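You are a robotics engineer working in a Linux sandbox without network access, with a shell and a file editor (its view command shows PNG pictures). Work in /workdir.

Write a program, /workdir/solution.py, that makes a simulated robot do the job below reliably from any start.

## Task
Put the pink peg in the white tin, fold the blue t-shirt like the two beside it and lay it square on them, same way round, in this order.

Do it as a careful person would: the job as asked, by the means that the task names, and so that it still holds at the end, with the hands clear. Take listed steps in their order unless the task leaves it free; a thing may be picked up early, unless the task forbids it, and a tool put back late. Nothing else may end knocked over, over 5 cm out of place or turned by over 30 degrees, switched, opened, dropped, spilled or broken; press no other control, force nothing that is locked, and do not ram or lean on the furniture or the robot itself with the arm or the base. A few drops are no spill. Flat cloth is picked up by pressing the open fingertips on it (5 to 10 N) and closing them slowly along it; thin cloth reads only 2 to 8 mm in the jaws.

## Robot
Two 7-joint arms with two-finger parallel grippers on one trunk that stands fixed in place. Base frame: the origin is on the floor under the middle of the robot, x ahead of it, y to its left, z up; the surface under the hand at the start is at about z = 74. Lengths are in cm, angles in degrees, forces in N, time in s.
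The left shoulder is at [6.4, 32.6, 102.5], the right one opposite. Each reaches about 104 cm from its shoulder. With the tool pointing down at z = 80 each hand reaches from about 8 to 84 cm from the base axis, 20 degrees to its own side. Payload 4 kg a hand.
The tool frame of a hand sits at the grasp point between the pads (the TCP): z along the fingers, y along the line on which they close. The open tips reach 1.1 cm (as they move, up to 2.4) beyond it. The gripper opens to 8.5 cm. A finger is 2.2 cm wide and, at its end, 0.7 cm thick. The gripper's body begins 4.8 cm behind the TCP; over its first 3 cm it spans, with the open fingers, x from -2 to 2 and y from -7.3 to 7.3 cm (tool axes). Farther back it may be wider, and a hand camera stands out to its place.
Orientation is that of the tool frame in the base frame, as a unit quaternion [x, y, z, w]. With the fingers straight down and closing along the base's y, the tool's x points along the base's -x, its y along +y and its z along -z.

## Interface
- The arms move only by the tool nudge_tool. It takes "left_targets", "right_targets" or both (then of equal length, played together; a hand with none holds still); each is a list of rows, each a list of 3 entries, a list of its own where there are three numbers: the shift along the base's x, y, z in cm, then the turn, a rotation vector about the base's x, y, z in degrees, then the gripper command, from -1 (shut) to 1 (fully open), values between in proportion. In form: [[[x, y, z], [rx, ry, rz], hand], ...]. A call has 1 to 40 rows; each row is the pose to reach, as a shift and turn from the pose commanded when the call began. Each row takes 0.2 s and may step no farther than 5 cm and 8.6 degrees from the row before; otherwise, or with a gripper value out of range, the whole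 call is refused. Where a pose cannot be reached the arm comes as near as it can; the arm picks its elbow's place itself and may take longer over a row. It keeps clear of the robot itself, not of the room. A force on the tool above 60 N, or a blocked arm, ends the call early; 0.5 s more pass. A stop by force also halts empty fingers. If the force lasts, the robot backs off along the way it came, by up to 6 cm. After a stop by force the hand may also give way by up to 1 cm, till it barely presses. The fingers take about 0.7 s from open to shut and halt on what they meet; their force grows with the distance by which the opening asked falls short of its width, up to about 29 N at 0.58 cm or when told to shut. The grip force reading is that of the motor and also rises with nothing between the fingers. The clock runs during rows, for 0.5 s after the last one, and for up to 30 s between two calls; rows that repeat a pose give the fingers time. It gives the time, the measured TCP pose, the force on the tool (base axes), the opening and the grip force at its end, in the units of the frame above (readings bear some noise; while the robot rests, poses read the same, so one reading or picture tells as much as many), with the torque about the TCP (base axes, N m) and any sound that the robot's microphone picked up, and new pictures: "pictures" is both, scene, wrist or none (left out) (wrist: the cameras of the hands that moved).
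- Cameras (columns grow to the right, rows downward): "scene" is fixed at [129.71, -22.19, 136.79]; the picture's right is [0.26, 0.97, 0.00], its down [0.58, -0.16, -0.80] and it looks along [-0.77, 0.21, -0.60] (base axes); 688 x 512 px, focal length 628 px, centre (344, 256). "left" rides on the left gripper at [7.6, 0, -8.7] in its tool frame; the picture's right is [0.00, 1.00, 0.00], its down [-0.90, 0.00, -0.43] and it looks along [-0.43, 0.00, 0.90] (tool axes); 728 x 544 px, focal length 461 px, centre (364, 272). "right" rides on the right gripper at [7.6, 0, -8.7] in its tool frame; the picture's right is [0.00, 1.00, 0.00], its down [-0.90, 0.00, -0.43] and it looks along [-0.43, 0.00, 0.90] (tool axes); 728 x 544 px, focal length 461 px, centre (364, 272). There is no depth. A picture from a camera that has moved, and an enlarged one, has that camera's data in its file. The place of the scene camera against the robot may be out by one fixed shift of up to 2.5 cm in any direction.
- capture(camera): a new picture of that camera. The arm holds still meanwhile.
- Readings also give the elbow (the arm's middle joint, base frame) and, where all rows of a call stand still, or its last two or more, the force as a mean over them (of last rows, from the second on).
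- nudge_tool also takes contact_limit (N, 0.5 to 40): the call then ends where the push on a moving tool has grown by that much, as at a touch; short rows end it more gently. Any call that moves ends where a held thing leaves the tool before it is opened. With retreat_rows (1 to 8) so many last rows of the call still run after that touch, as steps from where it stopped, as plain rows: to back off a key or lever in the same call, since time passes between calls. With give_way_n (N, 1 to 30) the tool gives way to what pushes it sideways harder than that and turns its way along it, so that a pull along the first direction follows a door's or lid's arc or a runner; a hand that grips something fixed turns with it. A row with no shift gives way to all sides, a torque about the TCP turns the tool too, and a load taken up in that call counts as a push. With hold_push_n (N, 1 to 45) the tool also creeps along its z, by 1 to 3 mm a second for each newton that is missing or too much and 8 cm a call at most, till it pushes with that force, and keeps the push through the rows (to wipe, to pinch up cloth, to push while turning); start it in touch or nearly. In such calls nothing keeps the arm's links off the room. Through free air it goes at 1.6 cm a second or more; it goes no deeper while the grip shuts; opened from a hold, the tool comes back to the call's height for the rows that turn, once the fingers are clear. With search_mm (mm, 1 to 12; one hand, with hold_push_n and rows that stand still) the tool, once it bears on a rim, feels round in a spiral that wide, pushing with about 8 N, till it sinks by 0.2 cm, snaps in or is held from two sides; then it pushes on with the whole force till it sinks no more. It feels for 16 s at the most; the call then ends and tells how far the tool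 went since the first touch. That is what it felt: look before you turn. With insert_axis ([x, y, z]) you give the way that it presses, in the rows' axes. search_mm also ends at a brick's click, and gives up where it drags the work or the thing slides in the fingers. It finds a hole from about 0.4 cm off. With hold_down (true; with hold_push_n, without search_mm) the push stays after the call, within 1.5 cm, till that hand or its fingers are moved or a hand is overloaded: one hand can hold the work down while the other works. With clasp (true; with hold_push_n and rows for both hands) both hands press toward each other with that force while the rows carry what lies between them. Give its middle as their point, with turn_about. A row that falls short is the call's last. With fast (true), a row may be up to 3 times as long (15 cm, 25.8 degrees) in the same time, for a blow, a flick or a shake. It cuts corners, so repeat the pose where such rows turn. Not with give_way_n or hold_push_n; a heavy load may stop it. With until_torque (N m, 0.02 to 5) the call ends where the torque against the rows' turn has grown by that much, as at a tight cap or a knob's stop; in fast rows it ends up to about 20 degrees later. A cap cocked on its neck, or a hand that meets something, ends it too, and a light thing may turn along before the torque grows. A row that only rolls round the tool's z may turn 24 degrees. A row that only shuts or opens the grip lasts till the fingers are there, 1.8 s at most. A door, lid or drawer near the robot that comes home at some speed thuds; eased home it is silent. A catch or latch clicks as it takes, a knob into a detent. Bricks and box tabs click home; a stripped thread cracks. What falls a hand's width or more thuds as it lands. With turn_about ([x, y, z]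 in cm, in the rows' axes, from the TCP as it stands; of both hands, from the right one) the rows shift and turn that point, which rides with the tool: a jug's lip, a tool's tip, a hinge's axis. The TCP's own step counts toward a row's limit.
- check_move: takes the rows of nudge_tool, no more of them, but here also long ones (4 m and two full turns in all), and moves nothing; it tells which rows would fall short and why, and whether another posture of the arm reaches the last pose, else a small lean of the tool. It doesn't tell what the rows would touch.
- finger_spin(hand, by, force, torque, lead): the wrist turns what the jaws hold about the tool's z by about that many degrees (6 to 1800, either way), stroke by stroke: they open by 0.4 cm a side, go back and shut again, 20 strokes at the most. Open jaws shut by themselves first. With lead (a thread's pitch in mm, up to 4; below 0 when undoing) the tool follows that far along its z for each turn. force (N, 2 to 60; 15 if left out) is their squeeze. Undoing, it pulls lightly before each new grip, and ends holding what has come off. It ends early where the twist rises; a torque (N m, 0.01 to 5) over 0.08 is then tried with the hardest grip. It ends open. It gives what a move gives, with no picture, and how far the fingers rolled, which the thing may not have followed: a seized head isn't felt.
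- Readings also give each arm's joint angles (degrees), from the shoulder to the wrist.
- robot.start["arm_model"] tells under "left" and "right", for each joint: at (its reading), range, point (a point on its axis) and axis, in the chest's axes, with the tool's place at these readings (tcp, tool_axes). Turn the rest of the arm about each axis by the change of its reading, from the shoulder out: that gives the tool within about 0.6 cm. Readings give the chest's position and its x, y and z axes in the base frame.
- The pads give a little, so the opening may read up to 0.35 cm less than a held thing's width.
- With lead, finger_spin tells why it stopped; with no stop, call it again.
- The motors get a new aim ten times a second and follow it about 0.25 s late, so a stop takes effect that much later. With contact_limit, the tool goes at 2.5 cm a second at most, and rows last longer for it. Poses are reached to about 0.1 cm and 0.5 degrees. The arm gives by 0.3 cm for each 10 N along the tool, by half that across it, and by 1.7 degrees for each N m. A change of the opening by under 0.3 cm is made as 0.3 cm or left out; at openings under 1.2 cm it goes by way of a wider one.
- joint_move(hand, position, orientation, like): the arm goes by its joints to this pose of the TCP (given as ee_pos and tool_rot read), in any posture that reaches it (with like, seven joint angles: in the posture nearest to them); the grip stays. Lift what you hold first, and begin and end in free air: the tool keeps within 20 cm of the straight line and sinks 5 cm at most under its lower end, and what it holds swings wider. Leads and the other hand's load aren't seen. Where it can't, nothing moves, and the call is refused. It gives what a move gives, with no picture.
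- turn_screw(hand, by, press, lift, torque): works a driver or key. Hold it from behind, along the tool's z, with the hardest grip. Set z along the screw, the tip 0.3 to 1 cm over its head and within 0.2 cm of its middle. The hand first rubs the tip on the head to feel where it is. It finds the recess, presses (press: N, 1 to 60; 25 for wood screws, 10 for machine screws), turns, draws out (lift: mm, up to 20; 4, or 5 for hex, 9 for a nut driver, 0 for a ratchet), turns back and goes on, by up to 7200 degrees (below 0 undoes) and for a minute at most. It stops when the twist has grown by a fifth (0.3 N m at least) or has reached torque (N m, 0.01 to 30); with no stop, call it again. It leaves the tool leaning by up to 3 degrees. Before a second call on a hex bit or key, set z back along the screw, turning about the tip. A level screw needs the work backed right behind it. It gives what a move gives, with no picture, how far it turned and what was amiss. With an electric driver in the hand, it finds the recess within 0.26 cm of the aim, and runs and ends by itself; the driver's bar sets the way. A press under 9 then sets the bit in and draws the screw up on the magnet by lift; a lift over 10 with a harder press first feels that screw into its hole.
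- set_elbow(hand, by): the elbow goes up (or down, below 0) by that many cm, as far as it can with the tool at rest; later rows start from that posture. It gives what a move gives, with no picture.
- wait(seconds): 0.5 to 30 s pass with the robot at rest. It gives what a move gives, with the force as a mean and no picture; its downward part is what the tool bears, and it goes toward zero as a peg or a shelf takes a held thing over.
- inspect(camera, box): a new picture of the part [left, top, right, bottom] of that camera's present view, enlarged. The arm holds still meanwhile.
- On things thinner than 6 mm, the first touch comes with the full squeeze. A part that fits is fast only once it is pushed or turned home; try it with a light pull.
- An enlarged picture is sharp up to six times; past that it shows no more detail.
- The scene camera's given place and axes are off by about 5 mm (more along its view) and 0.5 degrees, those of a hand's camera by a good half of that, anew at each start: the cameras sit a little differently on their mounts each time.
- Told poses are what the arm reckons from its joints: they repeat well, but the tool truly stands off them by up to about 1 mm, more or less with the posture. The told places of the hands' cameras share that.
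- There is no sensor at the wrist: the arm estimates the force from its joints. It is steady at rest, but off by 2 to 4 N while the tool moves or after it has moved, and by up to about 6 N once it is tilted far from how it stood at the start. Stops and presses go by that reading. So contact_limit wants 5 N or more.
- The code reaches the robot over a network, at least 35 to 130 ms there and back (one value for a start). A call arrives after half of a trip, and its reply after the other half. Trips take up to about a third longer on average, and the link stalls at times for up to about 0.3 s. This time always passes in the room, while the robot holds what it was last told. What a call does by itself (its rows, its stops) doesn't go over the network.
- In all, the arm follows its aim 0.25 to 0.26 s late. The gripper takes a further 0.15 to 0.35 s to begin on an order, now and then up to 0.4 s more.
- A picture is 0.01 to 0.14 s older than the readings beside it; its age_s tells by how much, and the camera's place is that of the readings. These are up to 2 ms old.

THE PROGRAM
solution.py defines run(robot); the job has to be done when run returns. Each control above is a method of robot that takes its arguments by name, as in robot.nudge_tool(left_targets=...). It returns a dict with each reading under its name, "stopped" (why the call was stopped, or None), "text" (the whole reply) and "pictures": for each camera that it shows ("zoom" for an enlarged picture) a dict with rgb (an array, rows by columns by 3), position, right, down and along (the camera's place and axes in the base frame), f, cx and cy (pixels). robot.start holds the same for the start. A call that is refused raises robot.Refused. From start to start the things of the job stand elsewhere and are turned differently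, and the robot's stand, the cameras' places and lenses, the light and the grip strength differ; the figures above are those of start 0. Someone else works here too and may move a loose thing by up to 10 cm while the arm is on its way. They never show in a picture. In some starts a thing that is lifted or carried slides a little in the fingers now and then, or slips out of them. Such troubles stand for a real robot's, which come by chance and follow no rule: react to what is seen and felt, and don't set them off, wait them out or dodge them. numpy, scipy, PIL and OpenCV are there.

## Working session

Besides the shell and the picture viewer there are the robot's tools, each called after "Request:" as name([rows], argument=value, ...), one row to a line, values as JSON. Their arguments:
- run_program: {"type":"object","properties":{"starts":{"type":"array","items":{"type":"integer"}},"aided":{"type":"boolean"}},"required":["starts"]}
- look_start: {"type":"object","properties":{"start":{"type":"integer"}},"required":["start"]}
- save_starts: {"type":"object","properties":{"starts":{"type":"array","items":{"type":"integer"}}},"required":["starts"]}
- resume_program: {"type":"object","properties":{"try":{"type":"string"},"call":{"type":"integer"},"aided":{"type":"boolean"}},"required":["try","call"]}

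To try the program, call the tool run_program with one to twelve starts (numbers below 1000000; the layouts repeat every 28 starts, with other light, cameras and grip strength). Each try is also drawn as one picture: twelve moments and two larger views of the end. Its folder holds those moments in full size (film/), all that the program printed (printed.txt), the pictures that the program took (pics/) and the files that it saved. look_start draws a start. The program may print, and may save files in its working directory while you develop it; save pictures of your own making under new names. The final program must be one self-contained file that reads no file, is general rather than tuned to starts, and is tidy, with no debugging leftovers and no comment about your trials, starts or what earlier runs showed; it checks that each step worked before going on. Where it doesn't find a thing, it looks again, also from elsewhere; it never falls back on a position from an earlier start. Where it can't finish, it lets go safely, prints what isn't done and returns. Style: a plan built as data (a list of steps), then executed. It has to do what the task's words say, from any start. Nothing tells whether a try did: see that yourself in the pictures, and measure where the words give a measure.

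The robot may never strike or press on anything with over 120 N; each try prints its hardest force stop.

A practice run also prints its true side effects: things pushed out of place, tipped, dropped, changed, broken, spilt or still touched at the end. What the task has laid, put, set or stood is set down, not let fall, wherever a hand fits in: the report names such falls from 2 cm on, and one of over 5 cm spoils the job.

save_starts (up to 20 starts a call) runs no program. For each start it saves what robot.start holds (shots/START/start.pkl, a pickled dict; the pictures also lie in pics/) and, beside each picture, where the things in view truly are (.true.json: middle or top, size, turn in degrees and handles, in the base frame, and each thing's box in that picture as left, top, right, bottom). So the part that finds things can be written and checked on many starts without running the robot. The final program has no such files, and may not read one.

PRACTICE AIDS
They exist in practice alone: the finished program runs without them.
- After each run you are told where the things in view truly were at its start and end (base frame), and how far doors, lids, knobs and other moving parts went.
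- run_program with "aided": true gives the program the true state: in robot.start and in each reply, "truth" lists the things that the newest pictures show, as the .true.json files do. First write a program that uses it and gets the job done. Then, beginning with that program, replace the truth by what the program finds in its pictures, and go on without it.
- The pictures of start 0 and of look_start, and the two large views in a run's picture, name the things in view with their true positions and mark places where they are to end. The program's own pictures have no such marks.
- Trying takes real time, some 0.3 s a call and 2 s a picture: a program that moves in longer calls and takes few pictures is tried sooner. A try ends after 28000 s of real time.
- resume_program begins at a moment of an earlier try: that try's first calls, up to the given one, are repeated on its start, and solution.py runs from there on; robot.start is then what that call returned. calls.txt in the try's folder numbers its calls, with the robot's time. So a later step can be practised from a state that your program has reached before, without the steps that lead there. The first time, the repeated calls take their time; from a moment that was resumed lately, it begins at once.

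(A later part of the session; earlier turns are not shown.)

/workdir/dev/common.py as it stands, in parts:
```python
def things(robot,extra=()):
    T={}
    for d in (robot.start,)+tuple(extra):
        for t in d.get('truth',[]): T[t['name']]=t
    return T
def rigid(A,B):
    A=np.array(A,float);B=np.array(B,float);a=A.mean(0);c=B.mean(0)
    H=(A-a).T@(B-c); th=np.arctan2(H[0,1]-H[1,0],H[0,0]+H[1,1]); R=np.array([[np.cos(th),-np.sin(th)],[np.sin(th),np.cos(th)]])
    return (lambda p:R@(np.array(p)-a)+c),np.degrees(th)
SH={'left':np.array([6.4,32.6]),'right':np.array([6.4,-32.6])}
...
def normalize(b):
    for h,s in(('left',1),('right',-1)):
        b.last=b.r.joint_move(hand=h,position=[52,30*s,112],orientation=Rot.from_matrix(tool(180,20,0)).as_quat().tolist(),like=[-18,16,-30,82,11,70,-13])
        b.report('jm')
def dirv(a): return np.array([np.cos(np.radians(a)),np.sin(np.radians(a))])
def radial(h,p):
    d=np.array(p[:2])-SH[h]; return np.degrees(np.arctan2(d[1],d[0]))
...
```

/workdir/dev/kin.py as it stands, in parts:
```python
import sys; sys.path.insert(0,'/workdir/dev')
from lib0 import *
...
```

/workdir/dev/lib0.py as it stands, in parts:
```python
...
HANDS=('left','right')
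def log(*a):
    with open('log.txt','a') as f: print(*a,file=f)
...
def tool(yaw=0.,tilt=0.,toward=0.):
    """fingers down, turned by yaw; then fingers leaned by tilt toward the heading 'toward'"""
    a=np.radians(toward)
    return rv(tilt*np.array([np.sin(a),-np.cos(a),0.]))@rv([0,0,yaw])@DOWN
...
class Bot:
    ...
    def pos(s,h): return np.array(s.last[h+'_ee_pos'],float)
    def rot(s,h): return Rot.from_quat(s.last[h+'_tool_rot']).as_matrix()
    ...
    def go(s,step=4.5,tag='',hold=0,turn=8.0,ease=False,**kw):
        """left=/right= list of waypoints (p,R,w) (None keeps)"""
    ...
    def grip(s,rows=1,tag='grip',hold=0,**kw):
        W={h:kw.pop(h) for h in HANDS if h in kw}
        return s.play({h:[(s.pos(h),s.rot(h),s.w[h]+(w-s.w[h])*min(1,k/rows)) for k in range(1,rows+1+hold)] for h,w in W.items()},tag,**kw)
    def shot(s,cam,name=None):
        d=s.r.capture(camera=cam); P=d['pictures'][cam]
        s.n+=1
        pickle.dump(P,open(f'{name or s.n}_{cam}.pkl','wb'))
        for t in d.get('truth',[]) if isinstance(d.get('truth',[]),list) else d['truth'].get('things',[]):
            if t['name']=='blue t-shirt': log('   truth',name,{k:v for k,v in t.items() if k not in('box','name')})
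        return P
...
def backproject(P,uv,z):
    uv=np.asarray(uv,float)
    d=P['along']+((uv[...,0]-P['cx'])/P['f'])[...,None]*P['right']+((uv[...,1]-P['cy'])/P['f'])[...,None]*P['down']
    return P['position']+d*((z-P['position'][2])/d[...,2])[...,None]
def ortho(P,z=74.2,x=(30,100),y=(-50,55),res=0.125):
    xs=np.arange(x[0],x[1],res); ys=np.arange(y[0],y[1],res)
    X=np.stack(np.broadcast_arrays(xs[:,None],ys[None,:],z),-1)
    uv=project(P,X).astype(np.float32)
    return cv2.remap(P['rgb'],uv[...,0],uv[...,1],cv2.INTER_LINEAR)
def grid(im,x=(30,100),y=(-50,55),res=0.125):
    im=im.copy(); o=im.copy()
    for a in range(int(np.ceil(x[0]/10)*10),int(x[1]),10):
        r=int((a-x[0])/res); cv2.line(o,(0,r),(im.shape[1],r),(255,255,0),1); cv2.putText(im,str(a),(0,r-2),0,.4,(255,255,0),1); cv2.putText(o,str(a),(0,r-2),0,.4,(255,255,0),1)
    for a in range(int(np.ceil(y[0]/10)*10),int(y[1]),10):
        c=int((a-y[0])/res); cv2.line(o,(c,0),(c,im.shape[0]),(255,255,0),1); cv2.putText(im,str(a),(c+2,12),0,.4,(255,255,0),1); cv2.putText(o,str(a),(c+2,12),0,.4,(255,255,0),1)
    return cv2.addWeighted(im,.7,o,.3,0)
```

View /workdir/view/a.png

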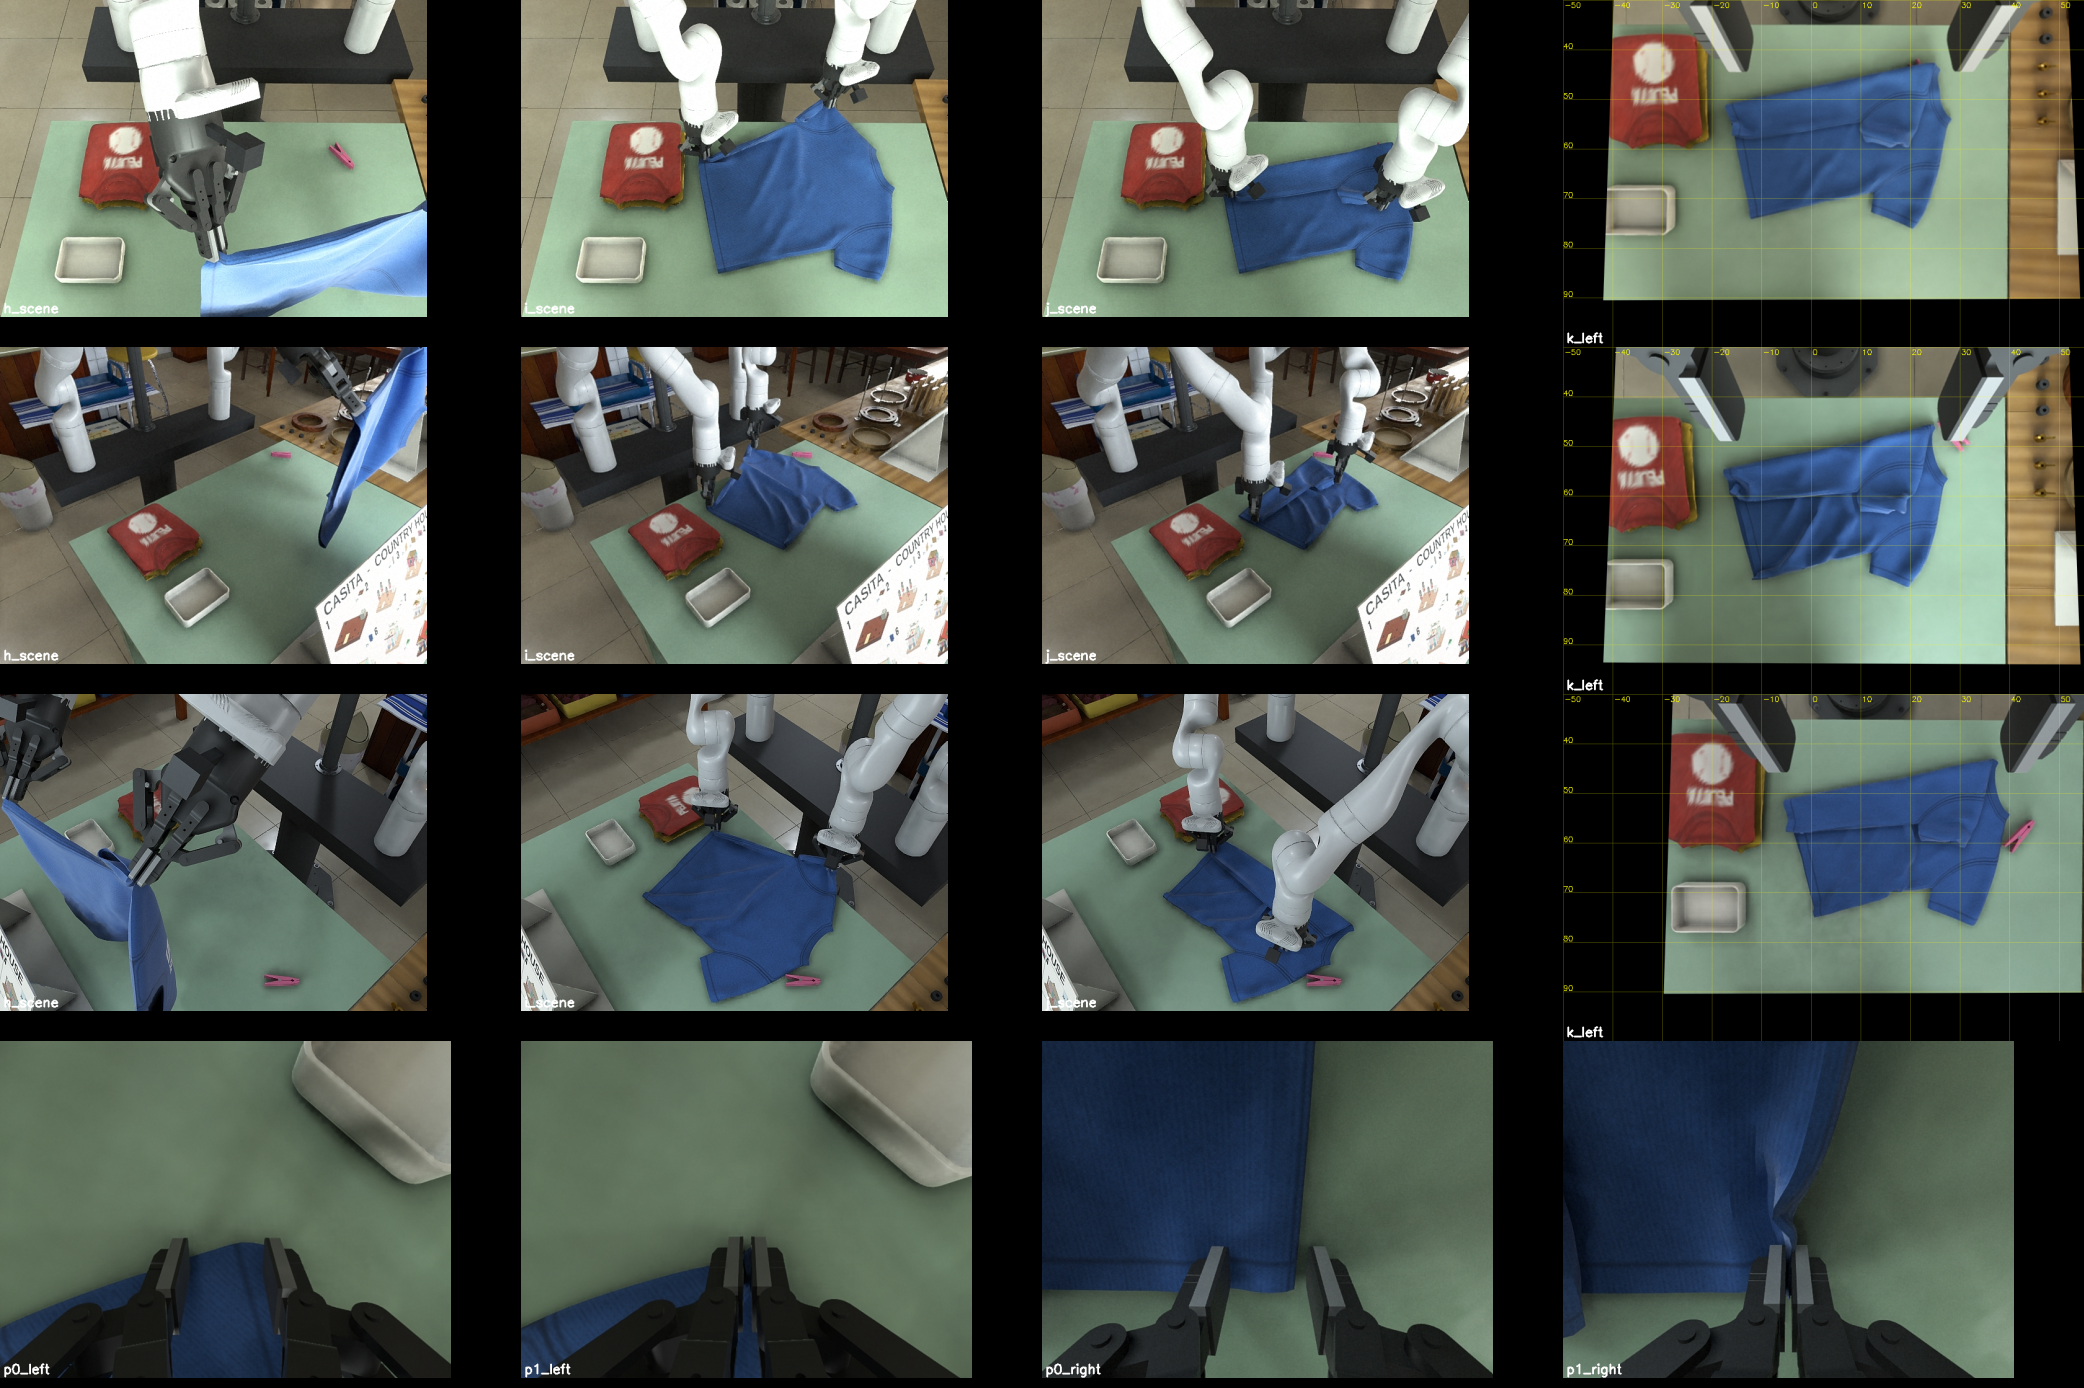

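```bash
cd /workdir; cat > dev/z.py <<'E'
import sys; sys.path.insert(0,'/workdir/dev')
from lib0 import *
# z.py cols res z x0 x1 y0 y1 files ; y0/y1 may be relative to blue centre with 'c'
cols=int(sys.argv[1]);res=float(sys.argv[2]);z=float(sys.argv[3]);hx,hy=float(sys.argv[4]),float(sys.argv[5])
ims=[]
for f in sys.argv[6:]:
    P=pickle.load(open(f,'rb'))
    o=ortho(P,z).astype(int); m=(o[...,2]>o[...,0]*1.5+5)&(o[...,2]>o[...,1]*1.2)
    m=cv2.morphologyEx(m.astype(np.uint8),cv2.MORPH_OPEN,np.ones((7,7)))
    r,c=np.nonzero(m); cx,cy=(round(30+(r.min()+r.max())/16),round(-50+(c.min()+c.max())/16)) if len(r) else (60,0)
    kw=dict(x=(cx-hx,cx+hx),y=(cy-hy,cy+hy),res=res)
    im=ortho(P,z,**kw); im=np.clip(im*(150/np.percentile(im,90)),0,255).astype(np.uint8); im=grid(im,**kw)
    cv2.putText(im,f.split('start')[-1][:-4],(5,im.shape[0]-8),0,.5,(255,255,255),1); ims.append(im)
H=min(i.shape[0] for i in ims);W=min(i.shape[1] for i in ims); ims=[i[:H,:W] for i in ims]
while len(ims)%cols: ims.append(np.zeros_like(ims[0]))
cv2.imwrite('/workdir/view/a.png',np.vstack([np.hstack(ims[i:i+cols]) for i in range(0,len(ims),cols)])[...,::-1])
E
python3 dev/z.py 2 0.07 74.4 20 26 runs/006_start{14,25,15}/k_left.pkl; grep -h "truth [ik]" runs/006_start*/log.txt | uniq | cut -c1-400 | sed 's/.corners.: [^t]*top/top/'
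```

```text
   truth i {'centre': [53.9, 6.2, 74.7], top_z': 79.2, 'own_corners': [[74.6, -12.5, 74.2], [45.6, -17.4, 75.3], [33.0, 14.3, 77.6], [74.8, 20.8, 74.1]], 'lies_open': 0.94, 'neck': [49.4, 25.3, 75.3]}
   truth k {'centre': [57.7, 6.9, 74.6], top_z': 77.5, 'own_corners': [[74.5, -12.5, 74.2], [57.4, -16.2, 74.7], [59.5, 18.4, 74.5], [74.8, 20.8, 74.1]], 'lies_open': 0.71, 'neck': [49.5, 25.3, 75.2]}
   truth i {'centre': [53.7, 18.5, 74.7], top_z': 79.1, 'own_corners': [[74.0, 1.0, 74.2], [45.8, -5.6, 75.4], [33.6, 26.0, 77.5], [75.0, 33.3, 74.2]], 'lies_open': 0.92, 'neck': [49.2, 37.2, 74.2]}
   truth k {'centre': [57.8, 19.1, 74.6], top_z': 76.8, 'own_corners': [[74.1, 0.9, 74.2], [57.5, -4.4, 75.3], [60.0, 29.8, 74.5], [75.0, 33.4, 74.2]], 'lies_open': 0.69, 'neck': [49.1, 37.1, 74.2]}
   truth i {'centre': [56.6, 6.4, 74.7], top_z': 79.4, 'own_corners': [[76.6, -11.6, 75.3], [48.9, -17.5, 75.4], [36.1, 14.3, 77.3], [76.3, 19.8, 74.1]], 'lies_open': 0.92, 'neck': [51.9, 25.1, 74.2]}
   truth k {'centre': [60.8, 7.1, 74.6], top_z': 77.0, 'own_corners': [[76.7, -11.6, 75.2], [59.1, -15.8, 75.5], [63.2, 18.2, 74.5], [76.2, 19.8, 74.1]], 'lies_open': 0.68, 'neck': [51.8, 25.0, 74.2]}
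```

View /workdir/view/a.png

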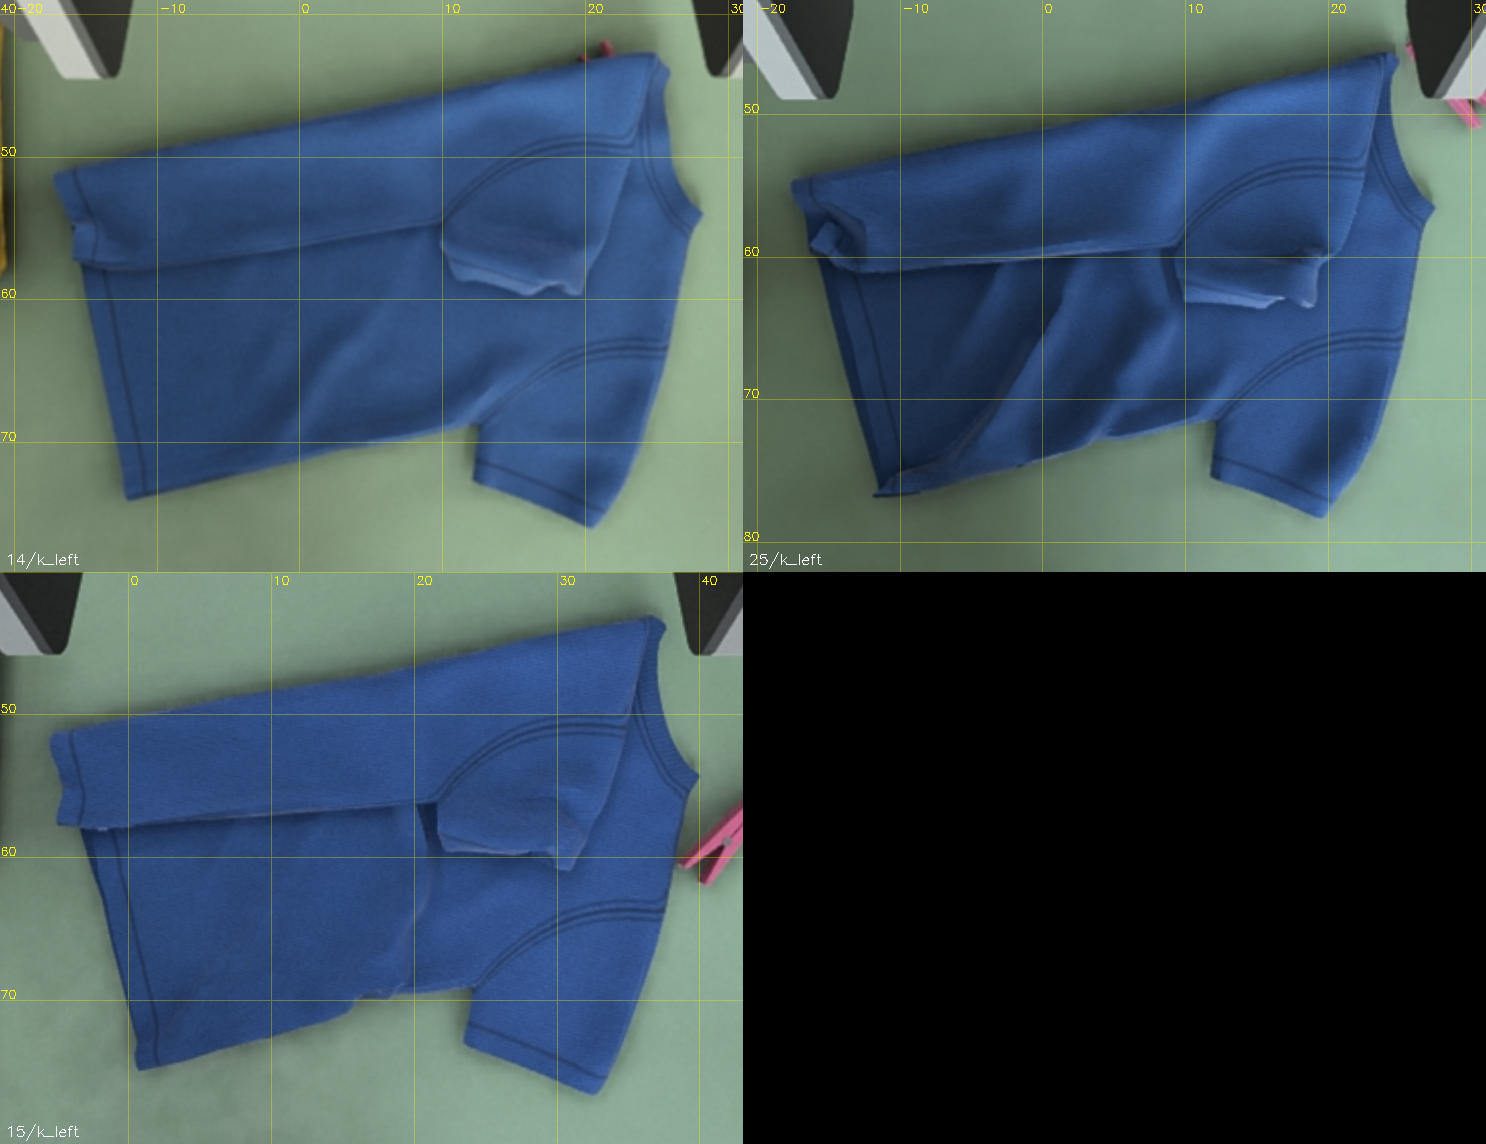

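```bash
cd /workdir; cat >> dev/common.py <<'E'
import os
TIP=2.3
def blue_poly(P,z=74.4):
    f=cv2.GaussianBlur(P['rgb'].astype(np.float32),(0,0),0.8)+4
    m=((f[...,2]>1.45*f[...,0])&(f[...,2]>1.17*f[...,1])).astype(np.uint8)
    m=cv2.morphologyEx(m,cv2.MORPH_OPEN,np.ones((3,3)))
    c=max(cv2.findContours(m,cv2.RETR_EXTERNAL,cv2.CHAIN_APPROX_NONE)[0],key=cv2.contourArea)
    return backproject(P,c[:,0,:],z)[:,:2]
def fitline(a,b):
    k=np.ones(len(a),bool)
    for _ in range(4):
        c=np.polyfit(a[k],b[k],1); r=np.abs(b-np.polyval(c,a)); k=r<max(0.2,2*np.median(r))
    return c
class Frame:
    def __init__(s,O,phi): s.O=np.array(O,float); s.phi=phi; s.U=dirv(phi); s.V=dirv(phi-90)
    def xy(s,u,v): return s.O+u*s.U+v*s.V
    def p(s,u,v,z): return np.r_[s.xy(u,v),z]
    def uv(s,X): d=np.asarray(X)[...,:2]-s.O; return d@s.U,d@s.V
def tp(tip,R,w=None): return (np.array(tip)-TIP*R[:,2],R,w)
def lean2(h,tip,yaw,base=(0,0),lim=70):
    """yaw heading; base lean (tilt,toward) plus a radial lean as reach needs"""
    for t in np.arange(0,85,2.):
        v=base[0]*dirv(base[1])+t*dirv(radial(h,tip))
        tt=np.linalg.norm(v)
        R=tool(180+yaw,tt,np.degrees(np.arctan2(v[1],v[0])))
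        W=np.array(tip)-33.25*R[:,2]-np.r_[SH[h],102.5]
        d=np.linalg.norm(W)
        if d<lim:
            el=np.degrees(np.arcsin(W[2]/d))-np.degrees(np.arccos((d*d+31.4**2-42.1**2)/(2*d*31.4)))
            if el+90-tt<108: return R
    return R
def pinch_tool(h,xy,yaw,mint=0):
    for t in np.arange(mint,50,2.):
        R=tool(180+yaw,t,yaw)
        if np.linalg.norm(np.r_[xy,74.5]-33.25*R[:,2]-np.r_[SH[h],102.5])<71: return R
    return R
def pinch2(b,w=3.5,tag='',top=74.3,**W):
    def at(xy,R,dz):
        s=np.hypot(*R[:2,2]); return tp(np.r_[xy+(R[:2,2]/s*min(.6,2*s) if s>.02 else 0),top+dz+1.1*s],R,w)
    b.go(**{h:[at(p,R,9)] for h,(p,R) in W.items()},tag='above')
    b.go(**{h:[at(p,R,3),at(p,R,0.3)] for h,(p,R) in W.items()},tag='low')
    b.grip(**{h:w for h in W},hold=2,hold_push_n=7,tag='press')
    if tag:
        for h in W: b.shot(h,tag+'0')
    b.grip(**{h:0 for h in W},rows=1,hold_push_n=7,tag='close')
    if tag:
        for h in W: b.shot(h,tag+'1')
def tipof(b,h): return b.pos(h)+TIP*b.rot(h)[:,2]
def seq(*L): return {h:[l[h] for l in L] for h in HANDS}
def startno(): return int(os.getcwd().split('start')[-1].split('_')[0])
E
cat > dev/e4.py <<'E'
def run(robot):
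    b=Bot(robot); T=things(robot); k=startno()//28
    dv=[5.5,5.5,7,4][k%4]; DU=[33.5,35,35,34.5][k%4]
    normalize(b)
    oc=np.array(T['blue t-shirt']['own_corners'])[:,:2]
    f,th=rigid([[56.2,15.9],[48.2,-5.3],[73.1,-18.1],[62.9,21.9]],oc)
    red=T['folded red t-shirt']; py=red['centre'][1]; xe=(T.get('white tin',{}).get('centre') or T['pelota tin']['top'])[0]-37
    pl=oc[2]+1.7*dirv(th+100); pr=oc[1]+1.8*dirv(th+34)
    yl=radial('left',pl)-10; yr=th-11
    pinch2(b,left=(pl,pinch_tool('left',pl,yl,10)),right=(pr,pinch_tool('right',pr,yr)))
    phi=100; C=np.array([max(56,xe+18),max(py+38,6)]); F=Frame(C-21.6*dirv(phi),phi)
    log('frame',C,phi)
    def pair(vl,zl,vr,zr,tl=0,tr=0,du=0):
        a=F.p(1.2+DU-du,vl,zl); c=F.p(1.2+du,vr,zr)
        return dict(left=tp(a,lean2('left',a,25,(tl,10))),right=tp(c,lean2('right',c,45,(tr,10))))
    a=np.r_[(pl[:2]+F.xy(33.9,18))/2,102]; c=np.r_[a[:2]-32*dirv(40),96]
    b.go(left=(b.pos('left')+[-1,2,10],),right=(b.pos('right')+[0,0,6],),tag='lift0')
    b.go(**seq(dict(left=tp(a,lean2('left',a,0,(30,0))),right=tp(c,lean2('right',c,15,(15,15)))),pair(22,117+dv,22,117,50,40,0.5)),hold=3,tag='lift')
    b.go(**seq(pair(22,112+dv,22,112,50,40,0.5),pair(15,105+dv,15,105,45,35,0.3),pair(-10,79+dv,-10,79,10,5),pair(-12.8-dv,77,-13,75.5)),step=3.5,tag='lay')
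    L=[]
    for a in np.radians([30,60,90,120,150,180]):
        s=(1-np.cos(a))/2
        L.append(pair((-12.8-dv)*(1-s)+s*(21.5-19.2),74.8+(4.5+dv)*np.sin(a),-13*(1-s)+s*(13.3-19.2),75+3.3*np.sin(a)))
    b.go(**seq(*L),step=3.5,tag='fold')
    def release_look(name,cx,cy,w=4):
        b.grip(left=w,right=w,tag='open')
        b.go(left=[(b.pos('left')+[0,0,8],),([cx-6,cy+2,119],tool(180,26,0),8.5)],right=[(b.pos('right')+[0,0,8],),([48,-32,100],tool(180,15,0))],tag='away')
        return blue_poly(b.shot('left',name))
    Q=release_look('s1',*C)
    u,v=F.uv(Q); m=(v<-5)&(u>3)&(u<35); c=fitline(u[m],v[m]); log('fold1',c)
    F=Frame(F.xy(0,c[1]),phi-np.degrees(np.arctan(c[0]))); u,v=F.uv(Q)
    i=np.argmax(v-1.0*u); j=np.argmax(v+0.25*u); log('far hem',u[i],v[i],'tip',u[j],v[j],'collar',u.max(),v[np.argmax(u)])
    W=17.8; S=W+0.8
    gl=np.array([u[j]-0.9,v[j]-1.7]); gr=np.array([u[i]+1.2,v[i]-1.2])
    pl=F.xy(*gl); pr=F.xy(*gr)
    if k//4%2==0: yl,yr=F.phi-180+20,F.phi-0
    else: yl,yr=F.phi-90-10,F.phi-90+35
    pinch2(b,tag='q',left=(pl,lean2('left',np.r_[pl,74.3],yl,lim=71.5) if k//4%2==0 else pinch_tool('left',pl,yl)),right=(pr,lean2('right',np.r_[pr,74.3],yr,lim=71.5) if k//4%2==0 else pinch_tool('right',pr,yr)))
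    L=[]
    for a in np.radians([25,50,75,100,125,150,180]):
        s=(1-np.cos(a))/2; d={}
        for h,g,y in(('left',gl,yl),('right',gr,yr)):
            r=g[1]-1.5-S
            p=F.p(g[0],g[1]*(1-s)+s*(S-r),74.5+s*1.8+0.9*r*np.sin(a))
            d[h]=tp(p,lean2(h,p,y,(30*s,F.phi-90)))
        L.append(d)
    b.go(**seq(*L),step=3.5,tag='fold2')
    Q=release_look('s2',*C,w=3)
    u,v=F.uv(Q); m=(u>4)&(u<34); c1=fitline(u[m&(v<8)],v[m&(v<8)]); c2=fitline(u[m&(v>10)],v[m&(v>10)]); c=(c1+c2)/2; log('strip',c1,c2)
    F=Frame(F.xy(0,c[1]),F.phi-np.degrees(np.arctan(c[0]))); u,v=F.uv(Q); hw=np.polyval(c2-c1,36)/2
    u0=np.median(u[(u<10)&(abs(v)<6)]); log('hem',u0,'top',u.max(),'hw',hw)
    G={}
    for h,s in(('left',1),('right',-1)):
        gv=s*(hw-1.6); G[h]=np.array([u[abs(v-gv)<.5].max()-1.6,gv])
    Y={'left':F.phi-90+45-90,'right':F.phi-45} if k//4%2 else {'left':F.phi-90,'right':F.phi-90}
    Y={'left':F.phi-90-45,'right':F.phi-90+45} if k//4%2 else {'left':F.phi-90,'right':F.phi-90+30}
    if k//4%2: Y={'left':F.phi-90-45+90-90,'right':F.phi-45}
    pinch2(b,w=4,tag='r',left=(F.xy(*G['left']),tool(180+Y['left'],12,Y['left']-180) if 0 else tool(180+Y['left'])),right=(F.xy(*G['right']),pinch_tool('right',F.xy(*G['right']),Y['right'],22)))
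    L=[]; ut=u.max()
    for a in np.radians([20,40,60,80,100,120,140,160,180]):
        s=(1-np.cos(a))/2; d={}
        for h in HANDS:
            g=G[h]; ue=u0-0.5+(ut-g[0])+1.0; r=(g[0]-ue)/2
            p=F.p(g[0]*(1-s)+s*ue,g[1],74.5+s*2.5+0.8*r*np.sin(a))
            d[h]=tp(p,lean2(h,p,Y[h],(0,0) if h=='left' else (25,Y[h]+20*s)))
        L.append(d)
    b.go(**seq(*L),step=3.5,tag='half')
    b.shot('scene','h')
    Q=release_look('s3',C[0]+4,C[1]-8,w=3.5)
    u,v=F.uv(Q); m=(u>4)&(u<17); c1=fitline(u[m&(v<0)],v[m&(v<0)]); c2=fitline(u[m&(v>0)],v[m&(v>0)]); log('pack',c1,c2,u.min(),u.max())
    G={}
    for h,s,c in(('left',1,c2),('right',-1,c1)):
        gv=np.polyval(c,3)-s*2.0; G[h]=np.array([u[abs(v-gv)<.5].min()+2.3,gv])
    Y={'left':F.phi-135,'right':F.phi-45}
    pinch2(b,w=6,top=74.6,tag='t',left=(F.xy(*G['left']),pinch_tool('left',F.xy(*G['left']),Y['left'],10)),right=(F.xy(*G['right']),pinch_tool('right',F.xy(*G['right']),Y['right'],25)))
    hd=(G['left'][1]-G['right'][1])/2-0.3; ug=(G['left'][0]+G['right'][0])/2; ln=u.max()-ug; vm=(G['left'][1]+G['right'][1])/2
    A0=F.xy(ug,vm); a0=F.phi-180; a1=red['yaw']+90; Pc=np.array(red['centre'][:2])
    def hands(c,a,z,s):
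        d={}
        for h,sg in(('left',1),('right',-1)):
            p=np.r_[c+sg*hd*dirv(a+90),z]
            d[h]=tp(p,lean2(h,p,Y[h]+0.6*(a-a0),(15,a-90) if h=='left' else (25-10*s,a+110)))
        return d
    e=lambda x:Pc+x*dirv(a1)
    xe_=-(u.max()-u.min())/2+ln
    b.go(**seq(hands(A0+4*F.U,a0,84,0),hands(A0+12*F.U,a0,98,0),hands((A0+12*F.U+e(-8))/2,(a0+a1)/2,104,.5),hands(e(-9),a1,103,1)),step=3,hold=2,tag='carry')
    b.shot('scene','c')
    b.go(**seq(hands(e(-9),a1,78.2+ln-0.5,1),hands(e(-4),a1,78.2+ln-4,1),hands(e(xe_-3),a1,82.5,1),hands(e(xe_),a1,79.5,1)),step=2.5,tag='put')
    b.shot('scene','d')
    b.grip(left=4.5,right=4.5,tag='open')
    b.go(left=[(b.pos('left')+[0,0,8],),([48,25,100],tool(180,15,0))],right=[(b.pos('right')+[0,0,8],),([Pc[0]-2,Pc[1],105],tool(180,24,0),8.5)],tag='away')
    b.shot('right','s4'); b.shot('scene','s4')
E
cat dev/lib0.py dev/common.py dev/e4.py > solution.py
```

```text
(no output)
```

Request:
run_program(starts=[26,54,82,110,138,166,194,222], aided=true)

```text
start 26: the program ran to its end; ended at 115 s after 54 calls; force stops 0; side effects: none; picture: runs/007_start26/film.png
truly, at the start (base frame, cm): pink peg middle [56.7, 37.5, 74.7], turned 147.0 degrees; pelota tin top [72.2, -29.5, 74.4], turned -90.0 degrees; blue t-shirt middle [61.7, 13.7, 75.0], its own corners (two of the hem, then the upper outer ends) [[53.7, 26.0, 74.2], [45.1, 5.1, 74.2], [69.6, -8.4, 74.3], [60.6, 31.8, 74.1]], the middle of its top edge [78.1, 16.7, 74.2], 58% lying open; folded red t-shirt middle [49.0, -26.7, 77.1], turned -91.0 degrees; folded yellow t-shirt middle [50.0, -26.5, 75.0], turned -94.0 degrees; wing nut middle [54.5, 51.3, 75.2], turned -90.0 degrees; wing nut middle [49.0, 51.3,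 75.2], turned -90.0 degrees; wing nut middle [43.5, 51.3, 75.2], turned -90.0 degrees; buffer middle [37.9, 51.7, 74.6], turned -90.0 degrees; buffer middle [32.7, 51.7, 74.6], turned -90.0 degrees; white tin middle [72.2, -29.5, 75.5], turned -90.0 degrees; drum head middle [52.5, 65.0, 75.1], turned -90.0 degrees; buffer middle [27.5, 51.7, 74.6], turned -90.0 degrees; bearing ring middle [32.5, 64.0, 75.0], turned -90.0 degrees
truly, at the end (base frame, cm): pink peg middle [56.7, 37.5, 74.7], turned 147.0 degrees; pelota tin top [72.2, -29.5, 74.4], turned -90.0 degrees; blue t-shirt middle [49.0, -25.9, 79.8], its own corners (two of the hem, then the upper outer ends) [[56.2, -23.1, 79.6], [55.7, -27.9, 79.7], [52.5, -26.1, 79.2], [43.7, -17.8, 79.7]], the middle of its top edge [57.1, -25.4, 78.6], 23% lying open; folded red t-shirt middle [49.0, -26.7, 77.1], turned -91.0 degrees; folded yellow t-shirt middle [50.0, -26.5, 75.0], turned -94.0 degrees; wing nut middle [49.0, 51.3, 75.2], turned -90.0 degrees; wing nut middle [43.5, 51.3, 75.2], turned -90.0 degrees; wing nut middle [54.5, 51.3, 75.2], turned -90.0 degrees; buffer middle [37.9, 51.7, 74.6], turned -90.0 degrees; white tin middle [72.2, -29.5, 75.5], turned -90.0 degrees; buffer middle [32.7, 51.7, 74.6], turned -90.0 degrees; buffer middle [27.5, 51.7, 74.6], turned -90.0 degrees

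start 54: the program ran to its end; ended at 100 s after 54 calls; force stops 0; side effects: none; picture: runs/007_start54/film.png
truly, at the start (base frame, cm): pink peg middle [56.7, 37.5, 74.7], turned 147.0 degrees; pelota tin top [72.2, -29.5, 74.4], turned -90.0 degrees; blue t-shirt middle [61.7, 13.7, 75.0], its own corners (two of the hem, then the upper outer ends) [[53.7, 26.0, 74.2], [45.1, 5.1, 74.2], [69.6, -8.4, 74.3], [60.6, 31.8, 74.1]], the middle of its top edge [78.1, 16.7, 74.2], 58% lying open; folded red t-shirt middle [49.0, -26.7, 77.1], turned -91.0 degrees; folded yellow t-shirt middle [50.0, -26.5, 75.0], turned -94.0 degrees; wing nut middle [49.0, 51.3, 75.2], turned -90.0 degrees; wing nut middle [43.5, 51.3, 75.2], turned -90.0 degrees; wing nut middle [54.5, 51.3, 75.2], turned -90.0 degrees; buffer middle [37.9, 51.7, 74.6], turned -90.0 degrees; white tin middle [72.2, -29.5, 75.5], turned -90.0 degrees
truly, at the end (base frame, cm): pink peg middle [56.7, 37.5, 74.7], turned 147.0 degrees; pelota tin top [72.2, -29.5, 74.4], turned -90.0 degrees; blue t-shirt middle [49.2, -25.0, 80.0], its own corners (two of the hem, then the upper outer ends) [[57.1, -22.5, 80.1], [58.2, -28.7, 78.7], [54.9, -28.5, 79.7], [41.8, -19.9, 80.8]], the middle of its top edge [59.5, -24.7, 79.4], 25% lying open; folded red t-shirt middle [49.0, -26.7, 77.1], turned -91.0 degrees; folded yellow t-shirt middle [50.0, -26.5, 75.0], turned -94.0 degrees; wing nut middle [49.0, 51.3, 75.2], turned -90.0 degrees; wing nut middle [43.5, 51.3, 75.2], turned -90.0 degrees; wing nut middle [54.5, 51.3, 75.2], turned -90.0 degrees; buffer middle [37.9, 51.7, 74.6], turned -90.0 degrees; white tin middle [72.2, -29.5, 75.5], turned -90.0 degrees

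start 82: the program ran to its end; ended at 102 s after 54 calls; force stops 0; side effects: none; picture: runs/007_start82/film.png
truly, at the start (base frame, cm): pink peg middle [56.7, 37.5, 74.7], turned 147.0 degrees; pelota tin top [72.2, -29.5, 74.4], turned -90.0 degrees; blue t-shirt middle [61.7, 13.7, 75.0], its own corners (two of the hem, then the upper outer ends) [[53.7, 26.0, 74.2], [45.1, 5.1, 74.2], [69.6, -8.4, 74.3], [60.6, 31.8, 74.1]], the middle of its top edge [78.1, 16.7, 74.2], 58% lying open; folded red t-shirt middle [49.0, -26.7, 77.1], turned -91.0 degrees; folded yellow t-shirt middle [50.0, -26.5, 75.0], turned -94.0 degrees; wing nut middle [54.5, 51.3, 75.2], turned -90.0 degrees; wing nut middle [49.0, 51.3, 75.2], turned -90.0 degrees; wing nut middle [43.5, 51.3, 75.2], turned -90.0 degrees; buffer middle [37.9, 51.7, 74.6], turned -90.0 degrees; buffer middle [32.7, 51.7, 74.6], turned -90.0 degrees
truly, at the end (base frame, cm): pink peg middle [56.7, 37.5, 74.7], turned 147.0 degrees; pelota tin top [72.2, -29.5, 74.4], turned -90.0 degrees; blue t-shirt middle [47.4, -27.6, 79.1], its own corners (two of the hem, then the upper outer ends) [[57.2, -21.2, 79.3], [58.8, -31.1, 78.3], [46.6, -32.4, 82.0], [34.3, -29.6, 69.8]], the middle of its top edge [52.7, -36.0, 78.4], 33% lying open; folded red t-shirt middle [49.0, -26.7, 77.1], turned -91.0 degrees; folded yellow t-shirt middle [50.0, -26.5, 75.0], turned -94.0 degrees; wing nut middle [49.0, 51.3, 75.2], turned -90.0 degrees; wing nut middle [43.5, 51.3, 75.2], turned -90.0 degrees; wing nut middle [54.5, 51.3, 75.2], turned -90.0 degrees; buffer middle [37.9, 51.7, 74.6], turned -90.0 degrees; white tin middle [72.2, -29.5, 75.5], turned -90.0 degrees; buffer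 middle [32.7, 51.7, 74.6], turned -90.0 degrees

start 110: the program ran to its end; ended at 110 s after 54 calls; force stops 0; side effects: none; picture: runs/007_start110/film.png
truly, at the start (base frame, cm): pink peg middle [56.7, 37.5, 74.7], turned 147.0 degrees; pelota tin top [72.2, -29.5, 74.4], turned -90.0 degrees; blue t-shirt middle [61.7, 13.7, 75.0], its own corners (two of the hem, then the upper outer ends) [[53.7, 26.0, 74.2], [45.1, 5.1, 74.2], [69.6, -8.4, 74.3], [60.6, 31.8, 74.1]], the middle of its top edge [78.1, 16.7, 74.2], 58% lying open; folded red t-shirt middle [49.0, -26.7, 77.1], turned -91.0 degrees; folded yellow t-shirt middle [50.0, -26.5, 75.0], turned -94.0 degrees; wing nut middle [49.0, 51.3, 75.2], turned -90.0 degrees; wing nut middle [43.5, 51.3, 75.2], turned -90.0 degrees; wing nut middle [54.5, 51.3, 75.2], turned -90.0 degrees; white tin middle [72.2, -29.5, 75.5], turned -90.0 degrees; buffer middle [37.9, 51.7, 74.6], turned -90.0 degrees; buffer middle [32.7, 51.7, 74.6], turned -90.0 degrees; buffer middle [27.5, 51.7, 74.6], turned -90.0 degrees
truly, at the end (base frame, cm): pink peg middle [56.7, 37.5, 74.7], turned 147.0 degrees; pelota tin top [72.2, -29.5, 74.4], turned -90.0 degrees; blue t-shirt middle [44.7, -24.8, 79.7], its own corners (two of the hem, then the upper outer ends) [[55.9, -15.5, 75.7], [43.2, -16.6, 75.5], [44.9, -39.0, 74.1], [40.0, -22.0, 81.3]], the middle of its top edge [52.4, -28.8, 78.3], 27% lying open; folded red t-shirt middle [48.8, -27.0, 77.1], turned -93.0 degrees; folded yellow t-shirt middle [50.0, -26.7, 75.0], turned -94.0 degrees; wing nut middle [49.0, 51.3, 75.2], turned -90.0 degrees; wing nut middle [43.5, 51.3, 75.2], turned -90.0 degrees; wing nut middle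 [54.5, 51.3, 75.2], turned -90.0 degrees; buffer middle [37.9, 51.7, 74.6], turned -90.0 degrees; white tin middle [72.2, -29.5, 75.5], turned -90.0 degrees; buffer middle [32.7, 51.7, 74.6], turned -90.0 degrees; buffer middle [27.5, 51.7, 74.6], turned -90.0 degrees

start 138: the program ran to its end; ended at 110 s after 54 calls; force stops 0; side effects: none; picture: runs/007_start138/film.png
truly, at the start (base frame, cm): pink peg middle [56.7, 37.5, 74.7], turned 147.0 degrees; pelota tin top [72.2, -29.5, 74.4], turned -90.0 degrees; blue t-shirt middle [61.7, 13.7, 75.0], its own corners (two of the hem, then the upper outer ends) [[53.7, 26.0, 74.2], [45.1, 5.1, 74.2], [69.6, -8.4, 74.3], [60.6, 31.8, 74.1]], the middle of its top edge [78.1, 16.7, 74.2], 58% lying open; folded red t-shirt middle [49.0, -26.7, 77.1], turned -91.0 degrees; folded yellow t-shirt middle [50.0, -26.5, 75.0], turned -94.0 degrees; white tin middle [72.2, -29.5, 75.5], turned -90.0 degrees
truly, at the end (base frame, cm): pink peg middle [56.7, 37.5, 74.7], turned 147.0 degrees; pelota tin top [72.2, -29.5, 74.4], turned -90.0 degrees; blue t-shirt middle [46.5, -14.7, 76.6], its own corners (two of the hem, then the upper outer ends) [[60.3, -12.0, 74.8], [52.1, -13.4, 74.7], [41.6, -18.1, 75.0], [42.5, -19.0, 76.3]], the middle of its top edge [52.5, -18.6, 78.3], 29% lying open; folded red t-shirt middle [49.1, -28.1, 77.1], turned -73.0 degrees; folded yellow t-shirt middle [49.5, -26.6, 75.0], turned -83.0 degrees; wing nut middle [49.0, 51.3, 75.2], turned -90.0 degrees; wing nut middle [43.5, 51.3, 75.2], turned -90.0 degrees; wing nut middle [54.5, 51.3, 75.2], turned -90.0 degrees; buffer middle [37.9, 51.7, 74.6], turned -90.0 degrees; white tin middle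 [72.2, -29.5, 75.5], turned -90.0 degrees; buffer middle [32.7, 51.7, 74.6], turned -90.0 degrees; buffer middle [27.5, 51.7, 74.6], turned -90.0 degrees

start 166: the program ran to its end; ended at 108 s after 54 calls; force stops 0; side effects: none; picture: runs/007_start166/film.png
truly, at the start (base frame, cm): pink peg middle [56.7, 37.5, 74.7], turned 147.0 degrees; pelota tin top [72.2, -29.5, 74.4], turned -90.0 degrees; blue t-shirt middle [61.7, 13.7, 75.0], its own corners (two of the hem, then the upper outer ends) [[53.7, 26.0, 74.2], [45.1, 5.1, 74.2], [69.6, -8.4, 74.3], [60.6, 31.8, 74.1]], the middle of its top edge [78.1, 16.7, 74.2], 58% lying open; wing nut middle [54.5, 51.3, 75.2], turned -90.0 degrees; wing nut middle [49.0, 51.3, 75.2], turned -90.0 degrees; wing nut middle [43.5, 51.3, 75.2], turned -90.0 degrees; folded red t-shirt middle [49.0, -26.7, 77.1], turned -91.0 degrees; buffer middle [37.9, 51.7, 74.6], turned -90.0 degrees; folded yellow t-shirt middle [50.0, -26.5, 75.0], turned -94.0 degrees; drum head middle [52.5, 65.0, 75.1], turned -90.0 degrees; buffer middle [32.7, 51.7, 74.6], turned -90.0 degrees; buffer middle [27.5, 51.7, 74.6], turned -90.0 degrees; bearing ring middle [32.5, 64.0, 75.0], turned -90.0 degrees; leaflet middle [71.8, 75.5, 87.3], turned -90.0 degrees
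truly, at the end (base frame, cm): pink peg middle [56.7, 37.5, 74.7], turned 147.0 degrees; pelota tin top [72.2, -29.5, 74.4], turned -90.0 degrees; blue t-shirt middle [48.8, -25.7, 79.6], its own corners (two of the hem, then the upper outer ends) [[55.3, -21.9, 79.0], [53.9, -31.7, 78.8], [56.3, -23.4, 79.8], [48.4, -18.6, 79.6]], the middle of its top edge [60.0, -25.3, 78.3], 26% lying open; folded red t-shirt middle [49.0, -26.7, 77.1], turned -91.0 degrees; folded yellow t-shirt middle [50.0, -26.5, 75.0], turned -94.0 degrees; wing nut middle [49.0, 51.3, 75.2], turned -90.0 degrees; wing nut middle [43.5, 51.3, 75.2], turned -90.0 degrees; wing nut middle [54.5, 51.3, 75.2], turned -90.0 degrees; buffer middle [37.9, 51.7, 74.6], turned -90.0 degrees; white tin middle [72.2, -29.5, 75.5], turned -90.0 degrees; buffer middle [32.7, 51.7, 74.6], turned -90.0 degrees; buffer middle [27.5, 51.7, 74.6], turned -90.0 degrees

start 194: the program ran to its end; ended at 111 s after 54 calls; force stops 0; side effects: none; picture: runs/007_start194/film.png
truly, at the start (base frame, cm): pink peg middle [56.7, 37.5, 74.7], turned 147.0 degrees; pelota tin top [72.2, -29.5, 74.4], turned -90.0 degrees; blue t-shirt middle [61.7, 13.7, 75.0], its own corners (two of the hem, then the upper outer ends) [[53.7, 26.0, 74.2], [45.1, 5.1, 74.2], [69.6, -8.4, 74.3], [60.6, 31.8, 74.1]], the middle of its top edge [78.1, 16.7, 74.2], 58% lying open; folded red t-shirt middle [49.0, -26.7, 77.1], turned -91.0 degrees; folded yellow t-shirt middle [50.0, -26.5, 75.0], turned -94.0 degrees; wing nut middle [54.5, 51.3, 75.2], turned -90.0 degrees; wing nut middle [49.0, 51.3, 75.2], turned -90.0 degrees; wing nut middle [43.5, 51.3, 75.2], turned -90.0 degrees; buffer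 middle [37.9, 51.7, 74.6], turned -90.0 degrees; white tin middle [72.2, -29.5, 75.5], turned -90.0 degrees; drum head middle [52.5, 65.0, 75.1], turned -90.0 degrees; buffer middle [27.5, 51.7, 74.6], turned -90.0 degrees; bearing ring middle [32.5, 64.0, 75.0], turned -90.0 degrees
truly, at the end (base frame, cm): pink peg middle [56.7, 37.5, 74.7], turned 147.0 degrees; pelota tin top [72.2, -29.5, 74.4], turned -90.0 degrees; blue t-shirt middle [49.4, -25.5, 79.7], its own corners (two of the hem, then the upper outer ends) [[56.9, -19.2, 78.4], [52.7, -31.2, 78.7], [57.0, -23.4, 78.3], [50.5, -20.0, 79.2]], the middle of its top edge [52.6, -26.3, 81.7], 24% lying open; folded red t-shirt middle [49.0, -26.7, 77.1], turned -91.0 degrees; folded yellow t-shirt middle [50.0, -26.5, 75.0], turned -94.0 degrees; wing nut middle [49.0, 51.3, 75.2], turned -90.0 degrees; wing nut middle [43.5, 51.3, 75.2], turned -90.0 degrees; wing nut middle [54.5, 51.3, 75.2], turned -90.0 degrees; buffer middle [37.9, 51.7, 74.6], turned -90.0 degrees; white tin middle [72.2, -29.5, 75.5], turned -90.0 degrees; buffer middle [32.7, 51.7, 74.6], turned -90.0 degrees; buffer middle [27.5, 51.7, 74.6], turned -90.0 degrees

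start 222: the program ran to its end; ended at 105 s after 54 calls; force stops 0; side effects: none; picture: runs/007_start222/film.png
truly, at the start (base frame, cm): pink peg middle [56.7, 37.5, 74.7], turned 147.0 degrees; pelota tin top [72.2, -29.5, 74.4], turned -90.0 degrees; blue t-shirt middle [61.7, 13.7, 75.0], its own corners (two of the hem, then the upper outer ends) [[53.7, 26.0, 74.2], [45.1, 5.1, 74.2], [69.6, -8.4, 74.3], [60.6, 31.8, 74.1]], the middle of its top edge [78.1, 16.7, 74.2], 58% lying open; folded red t-shirt middle [49.0, -26.7, 77.1], turned -91.0 degrees; folded yellow t-shirt middle [50.0, -26.5, 75.0], turned -94.0 degrees; wing nut middle [54.5, 51.3, 75.2], turned -90.0 degrees; wing nut middle [49.0, 51.3, 75.2], turned -90.0 degrees; wing nut middle [43.5, 51.3, 75.2], turned -90.0 degrees; buffer middle [37.9, 51.7, 74.6], turned -90.0 degrees; buffer middle [32.7, 51.7, 74.6], turned -90.0 degrees; white tin middle [72.2, -29.5, 75.5], turned -90.0 degrees; buffer middle [27.5, 51.7, 74.6], turned -90.0 degrees; drum head middle [52.5, 65.0, 75.1], turned -90.0 degrees; bearing ring middle [32.5, 64.0, 75.0], turned -90.0 degrees
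truly, at the end (base frame, cm): pink peg middle [56.7, 37.5, 74.7], turned 147.0 degrees; pelota tin top [72.2, -29.5, 74.4], turned -90.0 degrees; blue t-shirt middle [45.8, -22.1, 78.7], its own corners (two of the hem, then the upper outer ends) [[47.0, -7.3, 74.7], [52.3, -15.0, 75.3], [46.9, -36.4, 75.7], [46.4, -21.4, 78.6]], the middle of its top edge [58.6, -22.7, 78.3], 37% lying open; folded red t-shirt middle [48.5, -27.6, 77.1], turned -95.0 degrees; folded yellow t-shirt middle [50.0, -26.8, 75.0], turned -95.0 degrees; wing nut middle [49.0, 51.3, 75.2], turned -90.0 degrees; wing nut middle [43.5, 51.3, 75.2], turned -90.0 degrees; wing nut middle [54.5, 51.3, 75.2], turned -90.0 degrees; buffer middle [37.9, 51.7, 74.6], turned -90.0 degrees; white tin middle [72.2, -29.5, 75.5], turned -90.0 degrees; buffer middle [32.7, 51.7, 74.6], turned -90.0 degrees
```

```bash
cd /workdir; python3 dev/z.py 4 0.11 74.4 20 26 runs/007_start{26,54,82,110,138,166,194,222}/s1_left.pkl runs/007_start{26,54,82,110,138,166,194,222}/s2_left.pkl
```

```text
(no output)
```

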